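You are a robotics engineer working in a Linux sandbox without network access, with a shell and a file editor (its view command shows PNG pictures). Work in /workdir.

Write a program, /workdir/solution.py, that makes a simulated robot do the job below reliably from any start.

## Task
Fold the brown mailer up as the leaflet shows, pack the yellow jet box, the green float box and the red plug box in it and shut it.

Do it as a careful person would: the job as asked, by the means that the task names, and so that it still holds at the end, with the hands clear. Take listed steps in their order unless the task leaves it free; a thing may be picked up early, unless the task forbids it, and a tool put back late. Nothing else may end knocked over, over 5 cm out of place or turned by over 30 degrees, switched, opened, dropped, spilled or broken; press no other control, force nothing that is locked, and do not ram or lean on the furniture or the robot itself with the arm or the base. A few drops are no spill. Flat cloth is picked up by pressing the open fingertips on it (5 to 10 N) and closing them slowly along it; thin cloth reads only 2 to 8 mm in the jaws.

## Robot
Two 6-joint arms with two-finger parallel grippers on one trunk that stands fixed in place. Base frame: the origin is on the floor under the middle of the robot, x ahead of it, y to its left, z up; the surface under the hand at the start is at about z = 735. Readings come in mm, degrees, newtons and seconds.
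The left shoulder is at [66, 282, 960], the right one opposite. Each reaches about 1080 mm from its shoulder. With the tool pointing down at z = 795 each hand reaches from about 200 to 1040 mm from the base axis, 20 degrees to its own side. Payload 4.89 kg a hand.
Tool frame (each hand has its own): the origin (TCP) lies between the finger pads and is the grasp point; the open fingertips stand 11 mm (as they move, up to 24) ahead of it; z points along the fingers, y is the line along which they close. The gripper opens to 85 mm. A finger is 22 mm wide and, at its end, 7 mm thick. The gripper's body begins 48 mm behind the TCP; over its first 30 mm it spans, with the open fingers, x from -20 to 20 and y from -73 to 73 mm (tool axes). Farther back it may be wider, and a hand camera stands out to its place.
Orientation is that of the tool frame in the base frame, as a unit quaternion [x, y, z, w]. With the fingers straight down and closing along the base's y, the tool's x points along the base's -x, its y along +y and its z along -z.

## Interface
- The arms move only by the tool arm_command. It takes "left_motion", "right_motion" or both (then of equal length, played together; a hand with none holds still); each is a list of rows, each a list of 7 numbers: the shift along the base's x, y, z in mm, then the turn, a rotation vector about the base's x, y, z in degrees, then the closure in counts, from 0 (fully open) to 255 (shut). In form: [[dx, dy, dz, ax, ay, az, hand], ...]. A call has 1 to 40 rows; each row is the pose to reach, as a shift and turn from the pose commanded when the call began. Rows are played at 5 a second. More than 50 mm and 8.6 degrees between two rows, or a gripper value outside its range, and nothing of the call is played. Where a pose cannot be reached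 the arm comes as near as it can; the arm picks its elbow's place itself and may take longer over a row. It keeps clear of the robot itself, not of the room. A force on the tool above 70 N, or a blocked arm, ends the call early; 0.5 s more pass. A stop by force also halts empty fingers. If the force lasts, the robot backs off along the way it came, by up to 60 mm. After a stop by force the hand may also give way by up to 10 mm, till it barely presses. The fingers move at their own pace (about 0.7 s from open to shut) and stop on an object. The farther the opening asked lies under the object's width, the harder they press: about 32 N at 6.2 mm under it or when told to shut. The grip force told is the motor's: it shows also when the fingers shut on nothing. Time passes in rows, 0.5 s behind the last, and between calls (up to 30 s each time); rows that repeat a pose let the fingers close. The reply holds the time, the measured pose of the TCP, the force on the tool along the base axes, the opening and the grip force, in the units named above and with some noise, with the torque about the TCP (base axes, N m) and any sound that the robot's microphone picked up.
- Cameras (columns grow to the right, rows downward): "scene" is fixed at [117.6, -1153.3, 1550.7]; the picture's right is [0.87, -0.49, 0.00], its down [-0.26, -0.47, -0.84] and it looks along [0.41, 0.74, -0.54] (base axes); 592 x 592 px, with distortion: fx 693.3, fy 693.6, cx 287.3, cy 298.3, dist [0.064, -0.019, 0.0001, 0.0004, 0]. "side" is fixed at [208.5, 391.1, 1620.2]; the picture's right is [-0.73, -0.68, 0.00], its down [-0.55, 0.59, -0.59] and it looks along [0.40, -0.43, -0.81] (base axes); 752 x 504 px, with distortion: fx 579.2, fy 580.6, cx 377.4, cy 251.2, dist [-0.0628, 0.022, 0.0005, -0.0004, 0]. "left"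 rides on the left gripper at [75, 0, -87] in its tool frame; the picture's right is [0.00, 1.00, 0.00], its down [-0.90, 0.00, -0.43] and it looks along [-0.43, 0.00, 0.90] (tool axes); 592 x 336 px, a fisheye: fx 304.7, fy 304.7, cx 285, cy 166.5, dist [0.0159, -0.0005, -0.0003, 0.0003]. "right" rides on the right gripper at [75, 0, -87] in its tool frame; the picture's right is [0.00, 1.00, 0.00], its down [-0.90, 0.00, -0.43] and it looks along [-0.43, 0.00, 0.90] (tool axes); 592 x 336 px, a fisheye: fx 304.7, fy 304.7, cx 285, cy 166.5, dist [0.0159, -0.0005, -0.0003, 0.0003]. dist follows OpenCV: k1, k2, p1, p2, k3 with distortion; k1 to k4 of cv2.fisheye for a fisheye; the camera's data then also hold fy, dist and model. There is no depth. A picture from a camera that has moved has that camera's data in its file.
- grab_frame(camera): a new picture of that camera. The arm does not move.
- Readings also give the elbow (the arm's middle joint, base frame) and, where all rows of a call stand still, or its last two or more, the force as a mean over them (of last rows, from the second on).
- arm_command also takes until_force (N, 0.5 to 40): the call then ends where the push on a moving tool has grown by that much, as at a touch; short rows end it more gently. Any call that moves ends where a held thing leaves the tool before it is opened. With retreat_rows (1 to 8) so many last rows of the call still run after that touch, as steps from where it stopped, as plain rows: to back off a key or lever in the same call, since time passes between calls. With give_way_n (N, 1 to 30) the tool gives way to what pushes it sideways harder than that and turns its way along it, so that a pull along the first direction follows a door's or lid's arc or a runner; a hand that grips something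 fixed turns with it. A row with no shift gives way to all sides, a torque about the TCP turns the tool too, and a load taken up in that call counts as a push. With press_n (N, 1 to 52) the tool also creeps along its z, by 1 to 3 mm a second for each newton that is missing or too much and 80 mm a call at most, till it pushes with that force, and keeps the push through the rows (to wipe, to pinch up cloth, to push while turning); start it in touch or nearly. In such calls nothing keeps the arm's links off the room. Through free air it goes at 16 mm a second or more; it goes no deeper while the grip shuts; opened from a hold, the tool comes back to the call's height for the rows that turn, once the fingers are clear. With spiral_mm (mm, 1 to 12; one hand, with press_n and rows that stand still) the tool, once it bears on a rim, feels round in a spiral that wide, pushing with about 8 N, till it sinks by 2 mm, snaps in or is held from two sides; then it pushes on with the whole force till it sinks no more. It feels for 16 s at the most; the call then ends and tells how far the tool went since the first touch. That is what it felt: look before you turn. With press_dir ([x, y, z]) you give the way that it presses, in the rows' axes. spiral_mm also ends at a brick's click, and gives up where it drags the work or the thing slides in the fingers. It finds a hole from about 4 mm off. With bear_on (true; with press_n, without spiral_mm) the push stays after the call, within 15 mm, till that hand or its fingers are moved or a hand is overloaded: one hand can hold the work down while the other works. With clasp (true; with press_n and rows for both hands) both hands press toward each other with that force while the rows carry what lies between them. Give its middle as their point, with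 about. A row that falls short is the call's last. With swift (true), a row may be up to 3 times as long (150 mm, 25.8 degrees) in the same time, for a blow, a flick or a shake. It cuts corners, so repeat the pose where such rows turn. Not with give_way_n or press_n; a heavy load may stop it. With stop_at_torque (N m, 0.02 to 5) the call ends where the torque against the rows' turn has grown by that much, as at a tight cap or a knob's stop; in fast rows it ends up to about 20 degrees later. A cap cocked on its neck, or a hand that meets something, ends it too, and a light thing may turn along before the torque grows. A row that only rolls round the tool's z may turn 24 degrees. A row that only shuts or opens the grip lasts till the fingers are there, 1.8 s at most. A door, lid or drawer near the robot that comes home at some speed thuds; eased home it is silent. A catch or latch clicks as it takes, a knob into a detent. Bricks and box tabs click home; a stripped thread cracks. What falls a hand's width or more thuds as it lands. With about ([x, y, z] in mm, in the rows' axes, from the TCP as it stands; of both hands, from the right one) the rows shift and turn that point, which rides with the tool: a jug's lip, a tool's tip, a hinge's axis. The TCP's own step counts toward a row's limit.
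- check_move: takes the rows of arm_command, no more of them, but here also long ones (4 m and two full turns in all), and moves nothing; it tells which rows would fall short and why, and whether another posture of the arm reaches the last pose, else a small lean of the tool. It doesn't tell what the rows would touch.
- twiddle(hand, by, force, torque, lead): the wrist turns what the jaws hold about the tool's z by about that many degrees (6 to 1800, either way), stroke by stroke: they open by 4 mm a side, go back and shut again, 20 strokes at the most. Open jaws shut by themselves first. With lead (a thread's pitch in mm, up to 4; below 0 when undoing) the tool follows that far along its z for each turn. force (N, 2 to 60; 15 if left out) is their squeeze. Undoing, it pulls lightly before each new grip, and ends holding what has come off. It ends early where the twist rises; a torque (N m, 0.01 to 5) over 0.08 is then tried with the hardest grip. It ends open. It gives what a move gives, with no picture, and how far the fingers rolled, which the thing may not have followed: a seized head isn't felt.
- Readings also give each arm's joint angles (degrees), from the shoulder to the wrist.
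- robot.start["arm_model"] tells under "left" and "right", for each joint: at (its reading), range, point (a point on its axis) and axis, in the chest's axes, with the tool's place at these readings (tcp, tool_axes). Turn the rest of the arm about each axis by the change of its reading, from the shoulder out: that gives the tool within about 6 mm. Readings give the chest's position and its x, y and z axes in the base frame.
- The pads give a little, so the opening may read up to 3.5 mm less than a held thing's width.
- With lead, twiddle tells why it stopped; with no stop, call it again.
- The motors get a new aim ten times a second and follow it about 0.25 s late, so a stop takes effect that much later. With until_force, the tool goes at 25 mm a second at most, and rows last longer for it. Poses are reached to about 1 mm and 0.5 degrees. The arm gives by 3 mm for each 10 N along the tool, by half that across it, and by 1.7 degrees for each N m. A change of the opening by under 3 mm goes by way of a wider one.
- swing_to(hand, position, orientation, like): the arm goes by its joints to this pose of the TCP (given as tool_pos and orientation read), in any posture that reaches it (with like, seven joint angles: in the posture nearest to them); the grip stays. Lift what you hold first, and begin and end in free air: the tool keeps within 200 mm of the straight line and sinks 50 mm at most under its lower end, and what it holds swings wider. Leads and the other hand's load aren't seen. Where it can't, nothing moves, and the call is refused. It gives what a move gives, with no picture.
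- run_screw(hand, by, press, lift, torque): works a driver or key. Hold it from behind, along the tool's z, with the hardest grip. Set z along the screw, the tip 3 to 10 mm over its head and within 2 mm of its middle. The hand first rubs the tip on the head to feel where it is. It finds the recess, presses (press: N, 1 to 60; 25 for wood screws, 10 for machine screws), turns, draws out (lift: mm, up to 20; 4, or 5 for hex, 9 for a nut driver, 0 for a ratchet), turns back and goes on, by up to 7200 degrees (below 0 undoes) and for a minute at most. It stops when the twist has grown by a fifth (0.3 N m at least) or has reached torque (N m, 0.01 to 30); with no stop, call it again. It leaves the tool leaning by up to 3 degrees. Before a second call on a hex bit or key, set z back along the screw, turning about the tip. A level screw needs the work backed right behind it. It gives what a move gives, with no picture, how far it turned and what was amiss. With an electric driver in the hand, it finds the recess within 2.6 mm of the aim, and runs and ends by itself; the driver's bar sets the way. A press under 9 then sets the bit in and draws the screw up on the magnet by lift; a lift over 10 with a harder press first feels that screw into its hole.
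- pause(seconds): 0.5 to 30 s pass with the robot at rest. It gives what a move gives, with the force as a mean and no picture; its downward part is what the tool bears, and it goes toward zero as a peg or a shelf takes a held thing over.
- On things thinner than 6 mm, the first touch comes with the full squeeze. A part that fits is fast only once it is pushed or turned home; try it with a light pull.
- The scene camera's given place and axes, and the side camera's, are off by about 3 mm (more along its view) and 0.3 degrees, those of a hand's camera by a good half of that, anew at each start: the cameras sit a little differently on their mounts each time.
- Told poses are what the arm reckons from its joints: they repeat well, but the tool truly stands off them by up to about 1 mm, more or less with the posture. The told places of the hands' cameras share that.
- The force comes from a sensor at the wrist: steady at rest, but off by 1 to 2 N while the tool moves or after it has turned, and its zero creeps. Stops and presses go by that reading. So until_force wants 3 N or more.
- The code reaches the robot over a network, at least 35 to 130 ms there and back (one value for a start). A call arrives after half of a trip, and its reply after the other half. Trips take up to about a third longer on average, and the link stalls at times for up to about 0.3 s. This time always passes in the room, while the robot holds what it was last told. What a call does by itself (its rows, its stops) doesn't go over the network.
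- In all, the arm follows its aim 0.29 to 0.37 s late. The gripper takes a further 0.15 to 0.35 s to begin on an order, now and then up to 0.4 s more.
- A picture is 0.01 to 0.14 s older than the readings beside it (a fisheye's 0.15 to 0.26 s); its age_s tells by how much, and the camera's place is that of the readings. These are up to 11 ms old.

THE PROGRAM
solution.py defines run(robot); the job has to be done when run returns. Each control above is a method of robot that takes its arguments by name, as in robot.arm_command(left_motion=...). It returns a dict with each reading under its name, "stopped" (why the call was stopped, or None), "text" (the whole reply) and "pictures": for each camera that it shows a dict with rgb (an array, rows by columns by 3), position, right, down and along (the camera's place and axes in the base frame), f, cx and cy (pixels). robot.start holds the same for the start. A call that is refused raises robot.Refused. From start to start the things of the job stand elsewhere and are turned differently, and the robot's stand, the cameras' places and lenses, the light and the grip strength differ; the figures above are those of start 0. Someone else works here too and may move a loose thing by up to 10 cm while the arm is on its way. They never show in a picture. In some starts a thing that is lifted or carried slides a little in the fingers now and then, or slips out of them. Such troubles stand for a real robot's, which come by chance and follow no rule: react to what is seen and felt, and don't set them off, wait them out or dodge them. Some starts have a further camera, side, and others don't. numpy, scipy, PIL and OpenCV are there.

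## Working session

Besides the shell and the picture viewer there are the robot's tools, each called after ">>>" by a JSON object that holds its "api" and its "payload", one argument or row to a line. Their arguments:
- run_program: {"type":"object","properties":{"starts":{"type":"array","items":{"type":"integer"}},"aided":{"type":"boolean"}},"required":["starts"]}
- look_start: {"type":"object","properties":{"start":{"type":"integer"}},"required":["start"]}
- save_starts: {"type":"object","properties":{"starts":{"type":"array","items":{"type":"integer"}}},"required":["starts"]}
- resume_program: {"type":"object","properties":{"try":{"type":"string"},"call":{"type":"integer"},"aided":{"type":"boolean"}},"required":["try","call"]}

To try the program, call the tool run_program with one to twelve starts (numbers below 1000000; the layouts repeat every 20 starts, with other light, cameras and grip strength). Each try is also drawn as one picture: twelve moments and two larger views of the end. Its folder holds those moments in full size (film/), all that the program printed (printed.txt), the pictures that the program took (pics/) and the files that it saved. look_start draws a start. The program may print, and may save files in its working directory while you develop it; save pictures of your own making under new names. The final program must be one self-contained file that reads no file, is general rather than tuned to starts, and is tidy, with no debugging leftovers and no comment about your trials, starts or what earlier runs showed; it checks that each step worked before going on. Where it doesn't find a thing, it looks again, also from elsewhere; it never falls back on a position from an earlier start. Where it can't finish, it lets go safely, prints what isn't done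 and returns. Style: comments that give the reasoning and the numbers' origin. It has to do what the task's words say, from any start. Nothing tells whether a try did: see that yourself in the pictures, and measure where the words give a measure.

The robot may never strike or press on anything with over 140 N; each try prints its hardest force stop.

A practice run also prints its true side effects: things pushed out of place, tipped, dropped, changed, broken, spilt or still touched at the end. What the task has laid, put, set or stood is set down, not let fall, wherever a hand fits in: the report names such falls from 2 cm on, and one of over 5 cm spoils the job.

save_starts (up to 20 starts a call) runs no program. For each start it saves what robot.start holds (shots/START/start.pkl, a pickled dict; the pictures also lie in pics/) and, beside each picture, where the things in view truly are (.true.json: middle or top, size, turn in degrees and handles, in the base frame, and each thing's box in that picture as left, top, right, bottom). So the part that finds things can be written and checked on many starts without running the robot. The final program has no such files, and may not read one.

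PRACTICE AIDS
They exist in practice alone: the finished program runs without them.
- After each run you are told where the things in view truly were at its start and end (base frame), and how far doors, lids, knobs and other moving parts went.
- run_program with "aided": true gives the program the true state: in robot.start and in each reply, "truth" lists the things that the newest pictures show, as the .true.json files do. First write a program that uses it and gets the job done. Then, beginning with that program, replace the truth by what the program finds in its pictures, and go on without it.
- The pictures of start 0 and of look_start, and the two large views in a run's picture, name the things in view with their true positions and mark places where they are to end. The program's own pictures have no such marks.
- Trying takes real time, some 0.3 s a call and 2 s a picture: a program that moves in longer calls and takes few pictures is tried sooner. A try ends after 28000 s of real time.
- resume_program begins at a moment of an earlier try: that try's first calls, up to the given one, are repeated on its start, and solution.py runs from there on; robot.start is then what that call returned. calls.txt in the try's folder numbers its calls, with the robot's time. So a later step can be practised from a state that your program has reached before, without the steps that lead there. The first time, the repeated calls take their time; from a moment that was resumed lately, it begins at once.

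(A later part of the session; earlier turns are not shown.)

View /workdir/v/a.png

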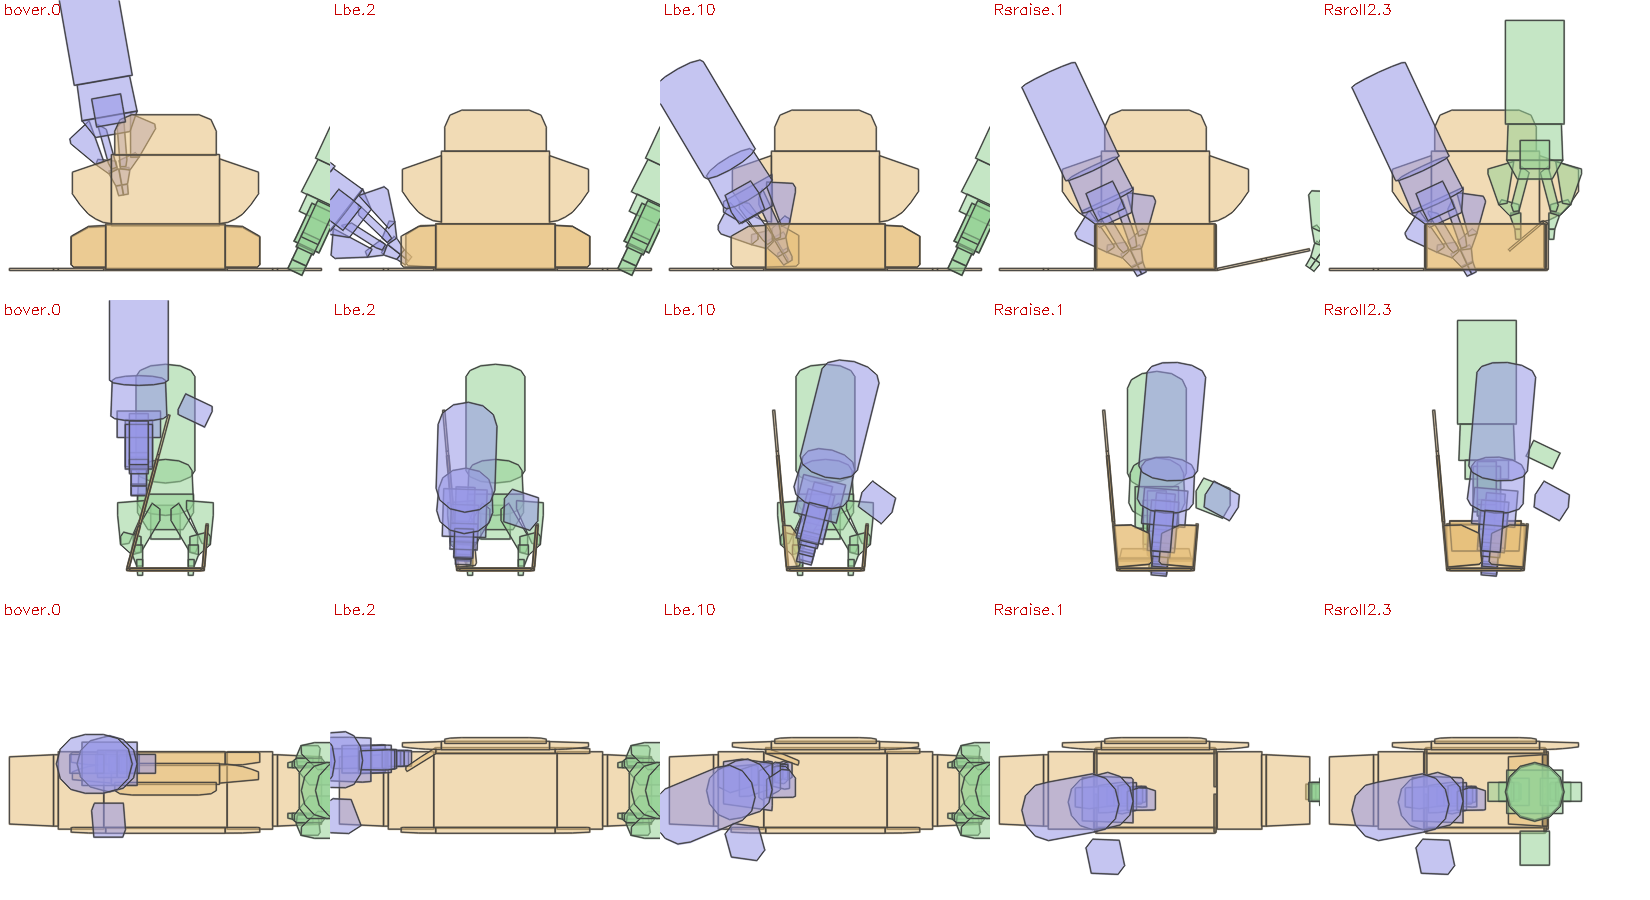

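```bash
cd /workdir; ls; cat dev/lib1.py
```

```text
cam.py
dev
dry.py
kin.py
last.sh
mont.py
pics
runs
shots
solution.py
start0
t1.py
v
import numpy as np, cv2, pickle, time
T0=time.time(); DIG=0; RESUME=None
from scipy.spatial.transform import Rotation as Rot
L,Rt='left','right'
def unit(v):
    v=np.asarray(v,float); return v/np.linalg.norm(v)
def sin(a): return np.sin(np.radians(a))
def cos(a): return np.cos(np.radians(a))
def rot(ax,deg): return Rot.from_rotvec(unit(ax)*deg,degrees=True).as_matrix()
U,V,W=np.eye(3)
DOWN=np.diag([-1.,1,-1])
def frame(z,x):
    z=unit(z); x=unit(np.asarray(x,float)-z*np.dot(x,z))
    return np.stack([x,np.cross(z,x),z],1)
SH={'front wall':'F','back wall':'B','lid':'Lid','tuck flap':'T'}
for s_ in('left','right'):
    for a_,b_ in(('front ear','fe'),('back ear','be'),('outer wall','o'),('wall top','t'),('inner wall','i'),('lid wing','w')): SH[s_+' '+a_]=s_[0].upper()+b_
class Bot:
    def __init__(s,robot):
        s.r=robot; s.last=robot.start; s.c={}; s.f=open('log.txt','w'); s.n=0
        for h in(L,Rt):
            s.c[h]=(None,None,float(np.clip(round(255*(1-s.last[h+'_opening']/85.)),0,255))); s.sync(h)
        s.O=np.zeros(3); s.A=np.eye(3); s.hist={}
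        if RESUME:
            s.n=RESUME[1]; s.hist={k:v for k,v in pickle.load(open(f'/workdir/runs/{RESUME[0]}/state.pkl','rb')).items() if k<=s.n}
            s.c,s.O,s.A=s.hist[max(s.hist)]; s.c=dict(s.c)
    def true_frame(s):
        t=[t for t in s.last['truth'] if t['name']=='brown mailer'][0]
        s.O=np.array([*t['centre'][:2],735.]); s.A=rot(W,t['yaw']+90)
    def meas(s,h): return np.array(s.last[h+'_tool_pos']),Rot.from_quat(s.last[h+'_orientation']).as_matrix()
    def sync(s,h): s.c[h]=(*s.meas(h),s.c[h][2])
    def pose(s,p,R,g=255,at=(0,0,24),**ang):
        R=s.A@R; return (s.O+s.A@np.asarray(p,float)-R@np.asarray(at,float),R,g)
    def say(s,*a): print(*a,file=s.f,flush=True)
    def log(s,tag,hs=()):
        o=s.last; t=f"{s.n} {tag} t={o.get('t')}/{time.time()-T0:.0f}"
        for h in hs:
            p,R=s.meas(h); f=np.array(o.get(h+'_mean force',o[h+'_wrist_force']))
            t+=f" | {h[0]} tip{np.round(s.A.T@(p+R[:,2]*24-s.O),1).tolist()} e{np.round(s.A.T@(p-s.c[h][0]),1).tolist()} F{np.round(s.A.T@f,1).tolist()} o{o[h+'_opening']}".replace(', ',',')
        if o['stopped']: t+=' STOP:'+str(o['stopped'])[:60]
        for ln in o['text'].split('\n'):
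            if not ln.startswith(('t:','left_','right_','chest','stopped','left joints allow','right joints allow')): t+=' TXT:'+ln[:150]
        s.say(t,s.angles(o)); s.hist[s.n]=(dict(s.c),s.O,s.A); pickle.dump(s.hist,open('state.pkl','wb'))
    def angles(s,o):
        a={SH[x['name'][13:]]:x['now'] for x in o.get('truth',[]) if 'now' in x}
        m=[(x['centre'],x['yaw'],x['tilt']) for x in o.get('truth',[]) if x['name']=='brown mailer']
        return ' '.join(f'{k}={v:.{DIG}f}' for k,v in sorted(a.items()) if abs(v)>0.6)+' '+str(m).replace('.0','').replace(' ','')
    def pic(s,c):
        o=s.r.grab_frame(camera=c); s.n+=1; s.say(s.n,'pic',c,s.angles(o)); return o['pictures'][c]
    def go(s,way,v=40,w=8,hold=0,tag='',**kw):
        way={h:(x if isinstance(x,list) else [x]) for h,x in way.items()}
        m=max(len(x) for x in way.values()); rows={h:[] for h in way}; cur=dict(s.c)
        for i in range(m):
            seg={}; n=1
            for h,x in way.items():
                p,R,g=x[min(i,len(x)-1)]; p0,R0,g0=cur[h]
                rv=Rot.from_matrix(R@R0.T).as_rotvec(); seg[h]=(p0,R0,g0,p-p0,rv,g); cur[h]=(p,R,g)
                n=max(n,int(np.ceil(np.linalg.norm(p-p0)/v)),int(np.ceil(np.degrees(np.linalg.norm(rv))/w)))
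            for h,(p0,R0,g0,d,rv,g) in seg.items():
                rows[h]+=[(p0+d*k/n,Rot.from_rotvec(rv*k/n).as_matrix()@R0,g) for k in range(1,n+1)]
        for h in rows: rows[h]+=[rows[h][-1]]*hold
        N=len(rows[h])
        for i in range(0,N,40):
            args={h+'_motion':[[*map(float,p-s.c[h][0]),*map(float,Rot.from_matrix(R@s.c[h][1].T).as_rotvec(degrees=True)),float(g)] for p,R,g in r[i:i+40]] for h,r in rows.items()}
            s.last=s.r.arm_command(**args,**kw); s.n+=1
            for h,r in rows.items(): s.c[h]=r[i:i+40][-1]
            s.log(tag,list(rows))
            if s.last['stopped'] or 'press_n' in kw or 'give_way_n' in kw:
                for h in rows: s.sync(h)
            if s.last['stopped']: break
        return s.last
    def shift(s,h,d,g=None):
        p,R,g0=s.c[h]; return (p+s.A@np.asarray(d,float),R,g0 if g is None else g)
    def pause(s,t,hs=()):
        s.last=s.r.pause(seconds=t); s.n+=1; s.log('pause',hs)
def tool(side=0,fwd=0,yaw=0): return rot(V,-fwd)@rot(U,-side)@rot(W,yaw)@DOWN
def counts(o): return float(np.clip(255*(1-o/85),0,255))
def tipz(o): return np.sqrt(57.5**2-(o/2-5.6)**2)-33.2
lerp=np.interp
```

```bash
cd /workdir; cat dev/geo.py; cat dev/steps.py; cat dev/e6.py; cat dry.py
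```

```text
# name: (parent, hinge point, hinge axis, outline in the flat blank)
def blank_panels():
    P={'base':(None,(0,0),(1,0),[(-54,-88.2),(54,-88.2),(54,88.2),(-54,88.2)]),
       'F':('base',(-54,0),(0,1),[(-54,-85.2),(-54,85.2),(-119.2,85.2),(-119.2,-85.2)]),
       'B':('base',(54,0),(0,-1),[(54,-85.2),(119,-85.2),(119,85.2),(54,85.2)]),
       'Lid':('B',(119,0),(0,-1),[(119,-77.3),(223.5,-77.3),(223.5,77.3),(119,77.3)]),
       'T':('Lid',(223.5,0),(0,-1),[(223.5,-72.5),(258,-72.5),(275,-65),(282.3,-48),(282.3,48),(275,65),(258,72.5),(223.5,72.5)])}
    for n,s in(('L',1),('R',-1)):
        m=lambda pts,k=1:[(k*u,s*v) for u,v in pts]
        ear=[(57.3,85.2),(117,85.2),(115.5,110),(101.4,134.7),(61,134.7),(57.3,131)]
        P[n+'fe']=('F',(0,s*85.2),(s,0),m(ear,-1)); P[n+'be']=('B',(0,s*85.2),(s,0),m(ear))
        P[n+'o']=('base',(0,s*88.2),(s,0),m([(-55.3,88.2),(55.3,88.2),(55.3,153.2),(-55.3,153.2)]))
        P[n+'t']=(n+'o',(0,s*153.2),(s,0),m([(-51,153.2),(51,153.2),(51,160),(-51,160)]))
        P[n+'i']=(n+'t',(0,s*160),(s,0),m([(-51,160),(51,160),(48,223),(-48,223)]))
        P[n+'w']=('Lid',(0,s*77.3),(s,0),m([(122,77.3),(217,77.3),(197.5,133),(166,133),(150,122),(136,110),(129,99.5),(124,89)]))
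    return P
PAN=blank_panels()
def fold(ang):
    T={}
    for n,(par,h,ax,_) in PAN.items():
        if par is None: T[n]=(np.eye(3),np.zeros(3)); continue
        R=rot([*ax,0],ang.get(n,0)); c=np.array([*h,1.5]); Rp,tp=T[par]
        T[n]=(Rp@R,tp+Rp@(c-R@c))
    return T
SG={L:1,Rt:-1}; OTHER={L:Rt,Rt:L}
def base_hold(b,h,u,v,side=35,fwd=0,high=None):
    s=SG[h]; R=tool(s*side,fwd); lo=3+7*sin(side)+11*sin(abs(fwd))
    return [b.pose([u,s*v,w],R) for w in ([high] if high else [])+[lo+8,lo-11]]
def wing_hold(b,h):
    s=SG[h]; R=tool(s*25,0,-s*90)
    return [b.pose([0,s*185,w],R,counts(65),(0,0,tipz(65))) for w in(50,15,-2)]
def wall_pt(k,a,r,v,off=1.5): return np.array([k*(54+r*cos(a)+off*sin(a)),v,1.5+r*sin(a)-off*cos(a)])
def front_wall(b):
    at=(-11,0,24)
    def arc(a,r=52,dn=0): return b.pose(wall_pt(-1,a,r,35)-dn*W,tool(lerp(a,[20,100],[0,12]),lerp(a,[60,130],[25,10])),at=at,F=max(a,0))
    b.go({L:[b.pose([-135,50,100],tool(0,25),at=at),b.pose([-128,35,-12],tool(0,25),at=at),arc(-14,62)],Rt:base_hold(b,Rt,30,25,high=100)},tag='fpre')
    b.go({L:[arc(a,lerp(a,[-10,60],[60,52])) for a in range(0,141,10)]+[arc(142,52,5)]},hold=18,tag='front')
    b.go({L:[arc(a,56) for a in range(135,69,-13)]},tag='frel')
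def back_wall(b):
    def lid(a,r,v=104,off=2.3,dn=0,yaw=19,side=0,**k): return b.pose(wall_pt(1,a,r,v,off)-dn*W,tool(side,0,yaw),at=(11,0,24),**{'B':a,**k})
    b.go({L:[b.pose([-85,70,90],tool(10),F=85),b.pose([60,140,100],tool(10)),b.pose([225,110,60],tool(0,0,19)),lid(3,160),lid(0,160)]},tag='bpre')
    b.go({Rt:[b.shift(Rt,[0,0,20])]+base_hold(b,Rt,-8,25,35,10)},tag='bhold')
    def edge(a,r): return lid(a,r,yaw=19*cos(a),side=19*sin(a))
    b.go({L:edge(0,150)},v=4,tag='bedge')
    b.go({L:[edge(a,150) for a in range(5,51,5)]},hold=6,tag='blift')
    b.go({L:[edge(a,150) for a in range(44,19,-6)]+[edge(17,156),edge(15,164)]},tag='bset')
    b.go({L:[lid(2,163,B=15),lid(15,150,dn=22)]+[lid(a,lerp(a,[20,60,90],[149,148,140]),v=lerp(a,[70,95],[104,85]),dn=lerp(a,[20,60],[20,22]),yaw=19*max(cos(a),0),side=lerp(a,[20,70],[0,15])) for a in range(23,96,8)]},tag='braise')
    b.go({Rt:[b.shift(Rt,[0,-10,20]),b.pose([-8,-150,40],tool(-35,10))]+wing_hold(b,Rt)},tag='bhop')
    b.go({L:[lid(a,r,v,1.5,yaw=0,side=10) for a,r,v in[(105,110,60),(115,100,40),(120,80,25),(124,52,15),(130,52,15),(136,52,15),(141,52,15)]]+[lid(142,52,15,1.5,5,0,10)]},v=20,hold=18,tag='bover')
    b.go({L:[lid(a,r,v,1.5,yaw=0,side=sd) for a,r,v,sd in[(135,54,15,10),(125,54,30,10),(115,70,60,15),(105,100,90,20),(95,120,104,25),(85,125,104,25),(75,125,104,25)]]},v=20,tag='brel')
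def ear(b,h,k):
    s=SG[h]; nm=h[0].upper()+('be' if k>0 else 'fe')
    def sweep(psi,r=38,w=14,gap=0):
        d=np.array([-k*sin(psi),s*cos(psi),0]); n=np.array([k*cos(psi),s*sin(psi),0])
        R=tool(s*lerp(psi,[60,130],[52,30]),lerp(psi,[20,110],[0,14])) if k>0 else tool(s*32,lerp(psi,[60,140],[8,0]))
        sup=11*abs(n@R[:,0])+7*abs(n@R[:,1])
        return b.pose(np.array([k*55,s*85.2,w])+r*d+(1.5+sup+gap)*n,R,**{nm:max(psi,0) if not gap else(0 if psi<45 else 90),'B':85,'F':85})
    b.go({h:[sweep(0,80,50,-45),sweep(-15,75,16,4),sweep(-20,40,14,4)]},tag=nm+'pre')
    b.go({h:[sweep(a) for a in range(0,161,16)]},hold=10,tag=nm)
    b.go({h:[sweep(a) for a in(140,120,100)]+[sweep(85,gap=3),sweep(80,w=30,gap=25)]},tag=nm+'rel')
def side_wall(b,h):
    s=SG[h]; N=h[0].upper()
    def tip(v,w,side,o=0,pad=False,**k): return b.pose([-2,s*v,w],tool(s*side),counts(o),(0,-s*(o/2+(0 if pad else 7)),tipz(o)),**{N+a:x for a,x in k.items()})
    def arc(a,r,side=0,off=2.2,gap=0,**k): return b.pose([-2,s*(88.2+r*cos(a)+off*sin(a)),1.5+r*sin(a)-off*cos(a)],tool(s*side),counts(gap),(0,-s*(gap/2+7),tipz(gap)),**{N+'o':k.get('o',a)})
    b.go({h:[tip(232,40,0),tip(229,8,0),arc(0,140)]},tag=N+'spre')
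    b.go({h:arc(0,131.5)},v=4,tag=N+'sedge')
    b.go({h:[arc(a,131.5-a*a/400) for a in range(5,51,5)]},hold=5,tag=N+'slift')
    b.go({h:[arc(a,131.5-a*a/400) for a in range(42,19,-7)]+[arc(16,136),arc(14,146)]},tag=N+'sset')
    b.go({h:[arc(3.5,140,30,o=12),arc(3.5,127,35,o=12)]+[arc(a,lerp(a,[10,60],[124,114]),35,1.5,gap=lerp(a,[48,90],[0,48])) for a in range(10,91,10)]},tag=N+'sraise')
    def roll(g):
        a=lerp(g,[60,130],[48,40]); top=min(g,90)*.5+max(g-90,0)*.5
        hv=88.2-6.8*sin(top); hw=66.5+6.8*cos(top)
        v=hv-a*sin(g)+1.5*cos(g); w=hw+a*cos(g)+1.5*sin(g)
        o=48 if g<100 else float(np.clip(90.5-v,0,48))
        return b.pose([-2,s*v,w],tool(s*lerp(g,[20,90,130],[30,8,0])),counts(o),(0,-s*(o/2+lerp(g,[85,100],[7,0])),tipz(o)),**{N+'o':90,N+'t':top,N+'i':g-top})
    b.go({h:[roll(g) for g in range(10,91,10)]},tag=N+'sroll')
    b.go({h:[roll(g) for g in range(100,141,10)]},tag=N+'sroll2')
    b.go({h:[roll(g) for g in range(150,171,10)]},tag=N+'sroll3')
    p=roll(180)
    b.go({h:(p[0],p[1],255)},hold=4,tag=N+'sclick')
def run(robot):
    b=Bot(robot); b.true_frame()
    b.go({L:b.pose([30,60,260],tool(0,0,0),0)},hold=1)
    b.pic(L)
    front_wall(b); back_wall(b)
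    b.go({L:[b.pose([100,170,130],tool(35),B=85),b.pose([70,190,60],tool(50))]},tag='tr')
    ear(b,L,1); ear(b,L,-1)
    b.go({L:[b.pose([-15,130,90],tool(30))]+base_hold(b,L,-5,20,25,5,90)},tag='lh')
    b.go({Rt:[b.shift(Rt,[0,0,40]),b.pose([10,-190,60],tool(-45))]},tag='tr')
    ear(b,Rt,1); ear(b,Rt,-1)
    side_wall(b,Rt)
import sys
from kin import *
import kin
class P(tuple): pass
O=[float(x) for x in sys.argv[2].split(',')]; DRAW=sys.argv[3].split(',') if len(sys.argv)>3 else []; ONLY=sys.argv[4].split(',') if len(sys.argv)>4 else None
class Bot(Check):
    def __init__(s,r):
        Check.__init__(s,[*O,735]); s.ang={}; s.c={h:(*fk(h,Q0(h))[:2],0) for h in(L,Rt)}; global B; B=s; s.last={'text':''}
    def true_frame(s): pass
    def pic(s,*a): pass
    pause=say=log=pic
    shift=kin.Bot.shift
    def pose(s,p,R,g=255,at=(0,0,24),**ang):
        x=P(kin.Bot.pose(s,p,R,g,at)); x.ang=ang; return x
    def go(s,way,tag='',**k):
        way={h:(x if isinstance(x,list) else [x]) for h,x in way.items()}; n=max(map(len,way.values()))
        for i in range(n):
            ps={h:x[min(i,len(x)-1)] for h,x in way.items()}
            for x in ps.values(): s.ang.update(getattr(x,'ang',{}))
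            import io,contextlib
            with contextlib.redirect_stdout(io.StringIO()) as f: s.at(ps,s.ang,f'{tag}.{i}',f'{tag}.{i}' in DRAW,quiet=i not in(0,n-1),thr=5)
            if ONLY is None or any(tag.startswith(o) for o in ONLY): print(f.getvalue(),end='')
exec(open(sys.argv[1]).read()); run(None)
if B.ims: B.save()
```

```bash
cd /workdir; cat kin.py; cat cam.py; cat mont.py; cat last.sh; ls runs; ls start0/pics
```

```text
import numpy as np, pickle, cv2
from scipy.spatial.transform import Rotation as Rot
from scipy.spatial import cKDTree
exec(open('dev/lib1.py').read()); exec(open('dev/geo.py').read())
AM=pickle.load(open('shots/0/start.pkl','rb'))['arm_model']; J=[0,1,3,4,5,6]; CH=np.array([0,0,960.])
def rodr(a,t):
    K=np.array([[0,-a[2],a[1]],[a[2],0,-a[0]],[-a[1],a[0],0]]); return np.eye(3)+np.sin(t)*K+(1-np.cos(t))*K@K
def fk(h,q):
    m=AM[h]; R=np.eye(3); t=np.zeros(3); P=[];A=[]
    for k,j in enumerate(J):
        a=unit(m['axis'][j]); c=np.array(m['point'][j]); P.append(R@c+t+CH); A.append(R@a)
        r=rodr(a,np.radians(q[k]-m['at'][j])); t=t+R@(c-r@c); R=R@r
    return R@m['tcp']+t+CH,R@np.array(m['tool_axes']).T,np.array(P),np.array(A)
def ik(h,p,R,q):
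    q=np.array(q,float); lim=np.array(AM[h]['range'])[J]
    for i in range(40):
        p1,R1,P,A=fk(h,q); e=np.r_[p-p1,200*Rot.from_matrix(R@R1.T).as_rotvec()]
        if np.linalg.norm(e)<.2: break
        Jm=np.vstack([np.cross(A,p1-P).T,200*A.T])
        d=np.degrees(np.linalg.solve(Jm.T@Jm+25*np.eye(6),Jm.T@e)); d*=min(1,15/abs(d).max())
        q=np.clip(q+d,lim[:,0],lim[:,1])
    return q,np.linalg.norm(e)
def Q0(h): return np.array(AM[h]['at'])[J]
def hand_parts(g):
    o=42.6*max(0,1-g/255*1.0); sy=o-5.6; sz=np.sqrt(57.5**2-sy**2); dy=o-42.6; dz=sz-44
    a=np.arctan2(37,44)-np.arctan2(sy,sz); dr=np.array([30.6+31.5*np.cos(a)+4.1*np.sin(a),54.9+31.5*np.sin(a)-4.1*np.cos(a)])
    parts=[]
    def prism(n,pts,hx): parts.append((n,np.array([[x,y,z-138.4] for x in(-hx,hx) for y,z in pts])))
    for s in(1,-1):
        f=lambda pts:[(s*(y+dy),z+dz) for y,z in pts]
        prism('tip',f([(42.6,149.4),(49.6,149.4),(51,135),(42.6,135)]),11)
        prism('pad',f([(42.6,135),(51,135),(57,118),(57,112),(42.6,112)]),11)
        prism('fol',f([(45,112),(58,116),(74,100),(70,93),(45,100)]),13.5)
        prism('link',f([(45,109),(53,110),(56,101)])+[(s*19,57),(s*8,66)],19.5)
        prism('coup',f([(74,100),(62,98)])+[(s*(dr[0]-6),dr[1]-3),(s*30,50),(s*(dr[0]+6),dr[1]-4),(s*(dr[0]+6),dr[1]+3)],13.5)
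    def cyl(n,r0,z0,r1,z1): parts.append((n,np.array([[r*cos(a),r*sin(a),z] for r,z in((r0,z0),(r1,z1)) for a in range(0,360,30)])))
    cyl('body',38,-142,40,-90); prism('body',[(-40,48),(40,48),(25,75),(-25,75)],31); cyl('wrist',42,-290,42,-142)
    c=np.array([75,0,-87.]); al=np.array([-.43,0,.9]); dn=np.array([.9,0,.43])
    parts.append(('cam',np.array([c+al*k+dn*i+V*j for k in(0,-25) for i,j in((-21,-21),(-21,21),(21,21),(21,-21))])))
    return parts
def samp(P,step=4):
    n=len(P)//2; out=[]
    for i in range(n):
        a,b,c,d=P[i],P[(i+1)%n],P[n+i],P[n+(i+1)%n]
        s=np.linspace(0,1,int(np.linalg.norm(b-a)/step)+2)[:,None,None]; t=np.linspace(0,1,int(np.linalg.norm(c-a)/step)+2)[None,:,None]
        out.append(((a*(1-s)+b*s)*(1-t)+(c*(1-s)+d*s)*t).reshape(-1,3))
    return np.vstack(out)
_hc={}
def hand_pts(g):
    g=int(g)
    if g not in _hc:
        ps=[(n,samp(P,7 if n=='wrist' else 2.5)) for n,P in hand_parts(g)]
        _hc[g]=(np.vstack([p for _,p in ps]),np.concatenate([[n]*len(p) for n,p in ps]))
    return _hc[g]
def panel_dist(pts,n,T):
    R,t=T[n]; q=(pts-t)@R; poly=np.array(PAN[n][3],float); c=poly.mean(0)
    e=np.roll(poly,-1,0)-poly; nn=np.stack([e[:,1],-e[:,0]],1); nn/=np.linalg.norm(nn,axis=1)[:,None]; nn*=np.sign(((poly-c)*nn).sum(1))[:,None]
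    d=np.maximum((q[:,:2]@nn.T-(poly*nn).sum(1)).max(1),0)
    return np.hypot(d,np.maximum(abs(q[:,2]-1.5)-1.5,0))
def arm_caps(h,q):
    p,R,P,A=fk(h,q); s=1 if h=='left' else -1; y=A[1]*s
    w2=P[5]-R[:,2]*100
    return [(P[1],P[2]-y*131,58),(P[2],P[3],44),(P[3]+y*10,P[4],42),(P[4]-A[4]*s*15,w2,42),(w2-R[:,2]*15,P[5]+R[:,2]*30,42),(P[0]-W*160,P[0],62)]
def cap_pts(c): return np.vstack([np.linspace(a,b,12) for a,b,r in c]),np.repeat([r for a,b,r in c],12)
class Check:
    def __init__(s,O,yaw=0):
        s.O=np.array(O,float); s.A=rot(W,yaw); s.q={h:Q0(h) for h in(L,Rt)}; s.c={}; s.ims=[]
    pose=Bot.pose
    def at(s,poses,ang,tag='',draw=False,thr=8,quiet=False):
        s.c.update(poses); T=fold(ang); txt=tag; HP={}; C={}
        for h,(p,R,g) in s.c.items():
            p0,R0,_,_=fk(h,s.q[h]); rv=Rot.from_matrix(R@R0.T).as_rotvec(); n=int(max(np.linalg.norm(p-p0)/60,np.linalg.norm(rv)/.3))+1
            for k in range(1,n+1): s.q[h],e=ik(h,p0+(p-p0)*k/n,Rot.from_rotvec(rv*k/n).as_matrix()@R0,s.q[h])
            pts,nm=hand_pts(g); HP[h]=pts@R.T+p; b=(HP[h]-s.O)@s.A; C[h]=cap_pts(arm_caps(h,s.q[h]))
            txt+=f' |{h[0]}'+(f' q{s.q[h].round().astype(int).tolist()}'.replace(', ',',') if h in poses and not quiet else '')+(f' SHORT{e:.0f}' if e>1 else '')
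            for n in PAN:
                d=panel_dist(b,n,T); m=nm!='tip'; i=np.argmin(np.where(m,d,1e9))
                if d[~m].min()<3: txt+=f' {n}*{d[~m].min():.0f}'
                if d[i]<thr: txt+=f' {n}:{nm[i]}{d[i]:.0f}'
            m=nm!='tip'
            if b[m,2].min()<thr: txt+=f' table{b[m,2].min():.0f}'
            z=(C[h][0][12:60,2]-C[h][1][12:60]).min()-735
            if z<40: txt+=f' armlow{z:.0f}'
        if len(HP)==2:
            al={h:(np.vstack([HP[h][::5],C[h][0]]),np.r_[np.zeros(len(HP[h][::5])),C[h][1]]) for h in HP}
            d=cKDTree(HP[L][::3]).query(al[Rt][0])[0]-al[Rt][1]
            d2=np.linalg.norm(C[L][0][:,None]-al[Rt][0][None],axis=2)-C[L][1][:,None]-al[Rt][1][None]
            d=min(d.min(),d2.min())
            if d<50: txt+=f' HH{d:.0f}'
        print(txt)
        if draw: s.ims.append(s.draw(T,tag))
    def draw(s,T,tag):
        out=[]
        for ex,ey in(((0,-1,0),(0,0,1)),((-1,0,0),(0,0,1)),((0,-1,0),(1,0,0))):
            ex=np.array(ex,float);ey=np.array(ey,float); ez=np.cross(ex,ey); im=np.full((300,330,3),255,np.uint8); items=[]
            for n in PAN: R,t=T[n]; items.append((np.array([[u,v,w] for u,v in PAN[n][3] for w in(0,3)])@R.T+t,(120,190,230)))
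            for h,(p,R,g) in s.c.items():
                for n,P in hand_parts(g): items.append(((P@R.T+p-s.O)@s.A,(230,150,150) if h==L else(150,210,150)))
            for P,c in sorted(items,key=lambda x:(x[0]@ez).mean()):
                q=cv2.convexHull(np.stack([165+.7*P@ex,(270 if ey[2] else 190)-.7*P@ey],1).astype(np.float32)); q=(q*8).astype(np.int32)
                o=im.copy(); cv2.fillPoly(o,[q],c,16,3); im=cv2.addWeighted(o,.55,im,.45,0); cv2.polylines(im,[q],True,(60,60,60),1,16,3)
            cv2.putText(im,tag,(3,14),0,.5,(0,0,200)); out.append(im)
        return np.vstack(out)
    def save(s,f='v/a.png'): cv2.imwrite(f,np.hstack(s.ims))
import numpy as np, cv2, json
def project(p, P):
    P=np.asarray(P,float); sh=P.shape[:-1]; P=P.reshape(-1,3)
    R=np.array([p['right'],p['down'],p['along']],float)
    q=(P-np.array(p['position']))@R.T
    d=np.array(p['dist'],float)
    if p['model']=='fisheye':
        r=np.hypot(q[:,0],q[:,1]); th=np.arctan2(r,q[:,2])
        td=th*(1+d[0]*th**2+d[1]*th**4+d[2]*th**6+d[3]*th**8)
        s=td/np.maximum(r,1e-9); x=q[:,0]*s; y=q[:,1]*s
    else:
        z=np.maximum(q[:,2],1e-3); a=q[:,0]/z; b=q[:,1]/z; r2=np.minimum(a*a+b*b,1.5)
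        k=1+d[0]*r2+d[1]*r2**2+d[4]*r2**3
        x=a*k+2*d[2]*a*b+d[3]*(r2+2*a*a); y=b*k+d[2]*(r2+2*b*b)+2*d[3]*a*b
    return np.stack([p['f']*x+p['cx'],p['fy']*y+p['cy']],-1).reshape(*sh,2)
def ortho(p,x0,x1,y0,y1,z,s=1.0):
    # rows: x decreasing, cols: y decreasing
    xs=np.arange(x1,x0,-s); ys=np.arange(y1,y0,-s)
    X,Y=np.meshgrid(xs,ys,indexing='ij')
    uv=project(p,np.stack([X,Y,np.full_like(X,z,dtype=float)],-1)).astype(np.float32)
    return cv2.remap(p['rgb'],uv[...,0],uv[...,1],cv2.INTER_CUBIC)
def load(path):
    p=json.load(open(path.replace('.png','.json')))
    p['rgb']=cv2.imread(path)[...,::-1].copy()
    return p
import cv2,numpy as np,glob,sys
# mont.py run scale cols pattern...
d=sorted(glob.glob(f'runs/{sys.argv[1]}*'))[-1]; sc=float(sys.argv[2]); nc=int(sys.argv[3])
fs=[f for p in sys.argv[4:] for f in sorted(glob.glob(f'{d}/pics/{p}.png')) if '/000_' not in f]
ims=[]
for f in fs:
    im=cv2.resize(cv2.imread(f),None,fx=sc,fy=sc,interpolation=cv2.INTER_AREA if sc<1 else cv2.INTER_CUBIC); cv2.putText(im,f.split('/')[-1][:-4],(3,14),0,.5,(0,255,255)); ims.append(im)
rows=[]
for i in range(0,len(ims),nc):
    r=ims[i:i+nc]; H=max(x.shape[0] for x in r); rows.append(np.hstack([np.pad(x,((0,H-x.shape[0]),(0,0),(0,0))) for x in r]))
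Wd=max(r.shape[1] for r in rows); cv2.imwrite('v/a.png',np.vstack([np.pad(r,((0,0),(0,Wd-r.shape[1]),(0,0))) for r in rows]))
d=$(ls -d runs/* | tail -1); echo $d; cut -c1-${1:-230} $d/log.txt
002_start0
003_start14
004_start0
005_start0
006_start0
006_start4
007_start4
008_start4
009_start14
000_left.json
000_left.png
000_right.json
000_right.png
000_scene.json
000_scene.png
000_side.json
000_side.png
```

View /workdir/start0/pics/000_side.png

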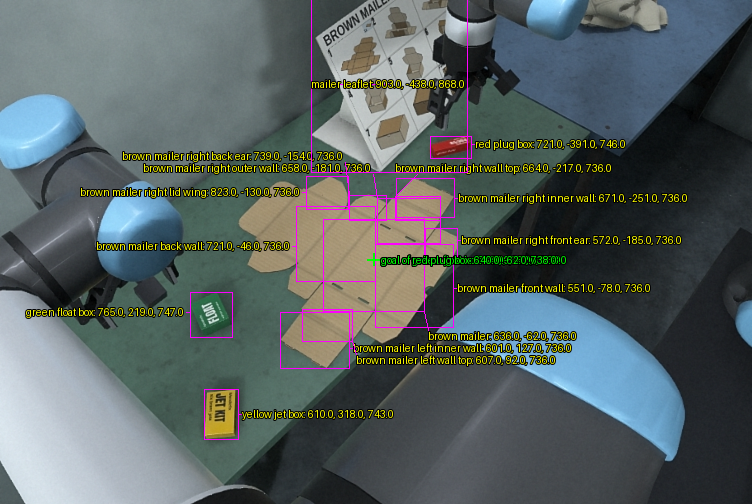

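```bash
cd /workdir; ls v; ls runs/009_start14 runs/009_start14/*/; cat runs/009_start14/log.txt | cut -c1-220 | head -60
```

```text
a.png
m0.png
m1.png
runs/009_start14:
calls.txt
film
film.png
log.txt
pics
printed.txt
solution.py

runs/009_start14/film/:
00_0s.png
01_7s.png
02_7s.png
03_7s.png
04_15s.png
05_20s.png
06_20s.png
07_26s.png
08_33s.png
09_35s.png
10_35s.png
11_35s.png

runs/009_start14/pics/:
000_left.json
000_left.png
000_right.json
000_right.png
000_scene.json
000_scene.png
000_side.json
000_side.png
002_left.json
002_left.png
005_left.json
005_left.png
006_scene.json
006_scene.png
024_scene.json
024_scene.png
1  t=3.3/6 | l tip[59.6,120.5,260.2] e[-0.4,0.4,0.2] F[1.4,-1.2,0.0] o85.2 | r tip[60.4,-90.2,200.1] e[0.4,-0.2,0.2] F[0.4,0.7,-0.2] o0.0  [([510,83,736],-90,0)]
2 pic left  [([510,83,736],-90,0)]
3  t=6.8/15 | r tip[60.0,-89.7,200.3] e[0.0,0.3,0.3] F[-2.4,3.6,-0.8] o0.0  [([510,83,736],-90,0)]
4 pic left  [([510,83,736],-90,0)]
5 pic scene  [([510,83,736],-90,0)]
6  t=11.1/29 | l tip[-118.6,34.9,-26.5] e[-1.4,0.0,-0.2] F[-3.5,0.5,-0.8] o0.0 | r tip[30.7,-24.8,4.1] e[0.6,0.1,8.9] F[-3.2,0.0,20.3] o0.0  [([510,83,736],-90,0)]
7 front t=14.9/42 | l tip[-33.6,35.1,41.6] e[-1.0,0.2,1.2] F[-2.8,0.0,0.9] o0.0 F=128 [([511,84,736],-90,0)]
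8 front140 t=15.8/46 | l tip[-27.1,35.3,36.2] e[-1.2,0.4,2.0] F[-4.3,0.8,4.4] o0.0 F=137 Lfe=-3 Rfe=-3 [([511,84,736],-90,0)]
9 front148 t=16.7/49 | l tip[-23.6,35.4,31.9] e[-2.1,0.5,3.5] F[-7.5,2.0,8.5] o0.0 F=143 Lfe=-15 Rfe=-15 [([511,84,736],-90,0)]
10 front156 t=17.6/53 | l tip[-20.3,35.2,27.5] e[-2.4,0.3,5.4] F[-10.5,1.7,15.0] o0.0 F=148 Lfe=-29 Rfe=-29 [([511,84,736],-90,0)]
11 pause t=20.2/61 | l tip[-18.6,35.2,25.5] e[-0.8,0.3,3.4] F[-6.3,1.4,9.8] o0.0 F=151 Lfe=-45 Rfe=-45 [([511,84,736],-90,0)]
12 rel t=22.3/69 | l tip[-84.9,35.4,50.1] e[-0.3,0.4,0.7] F[0.1,0.0,-0.6] o0.0 F=85 Lfe=-20 Rfe=-20 [([511,84,736],-90,0)]
13 pre t=26.2/80 | l tip[224.2,107.3,-0.3] e[-0.2,-0.2,0.5] F[-0.3,0.7,1.2] o0.0 | r tip[-7.8,-25.1,5.0] e[0.2,-0.4,8.7] F[-4.6,-1.0,21.6] o0.0 F=85 Rfe=-20 [([511,84,736],-90,0)]
14 edge t=27.7/86 | l tip[217.7,109.3,0.0] e[3.1,1.7,0.8] F[8.8,3.6,-0.1] o0.0 F=85 Rfe=-20 [([510,84,736],-90,0)]
15 lid t=29.4/93 | l tip[202.8,108.9,63.1] e[1.3,1.6,0.6] F[5.0,2.4,0.0] o0.0 B=15 F=85 Lid=13 Lw=8 Rfe=-20 [([510,84,736],-90,0)]
16 lid t=31.1/99 | l tip[163.6,106.9,116.1] e[0.6,0.6,1.5] F[4.2,3.0,2.1] o0.0 B=39 F=85 Lid=14 Lw=10 Rfe=-20 [([510,84,736],-90,0)]
17 lid t=32.9/104 | l tip[106.0,105.0,146.1] e[-0.1,0.1,0.5] F[0.4,1.3,-0.3] o0.0 B=10 F=85 Lfe=-20 Rfe=-20 [([510,84,736],-90,0)]
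18 lid t=34.6/110 | l tip[40.7,103.8,149.4] e[-0.5,-0.2,-0.2] F[0.6,1.2,-0.1] o0.0 B=10 F=85 Lfe=-20 Rfe=-20 [([510,84,736],-90,0)]
19 pic scene B=10 F=85 Lfe=-20 Rfe=-20 [([510,84,736],-90,0)]
```

```bash
cd /workdir; cat dev/steps.py dev/e6.py > /tmp/x.py; python3 dry.py /tmp/x.py 510,83 braise.6,braise.11,bover.2,bover.7 braise,bover,brel | sed 's/|r.*HH/HH/; s/|r.*//' | cut -c1-200
```

```text
braise.0 |l q[8,45,85,130,90,27] Lid:fol5 T:fol4 
braise.1 |l Lw:pad0 
braise.2 |l Lw:pad0 
braise.3 |l Lw:pad0 
braise.4 |l Lw:pad0 
braise.5 |l Lw:pad0 
braise.6 |l T:coup4 Lw:pad0 
braise.7 |l T:coup4 Lw:pad0 
braise.8 |l T:coup3 Lw:pad0 
braise.9 |l Lid:fol5 T:coup0 Lw*2 Lw:pad0 
braise.10 |l Lid:fol0 T:coup0 Lw*1 Lw:fol0 
braise.11 |l q[5,17,114,133,75,6] Lid*1 Lid:fol0 T:fol1 Lw*0 Lw:pad0 
bover.0 |l q[11,18,114,134,80,11] Lid*0 Lid:link1 T:body3 Lw:link1 
bover.1 |l Lid*0 T:cam1 
bover.2 |l Lid*0 T:cam0 
bover.3 |l B*0 T:cam0 
bover.4 |l B*0 T:cam0 
bover.5 |l B*0 
bover.6 |l B*0 
bover.7 |l q[16,28,115,146,80,16] B*0 
brel.0 |l q[16,27,115,144,80,16] B*0 
brel.1 |l B*0 T:cam0 
brel.2 |l B*3 Lid*0 Lid:pad5 T:cam0 
brel.3 |l Lw*0 Lw:link0 
brel.4 |l Lw*0 Lw:fol0 
brel.5 |l Lw*0 Lw:pad0 
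brel.6 |l q[-1,21,110,131,65,-2] Lw*0 Lw:pad0 
```

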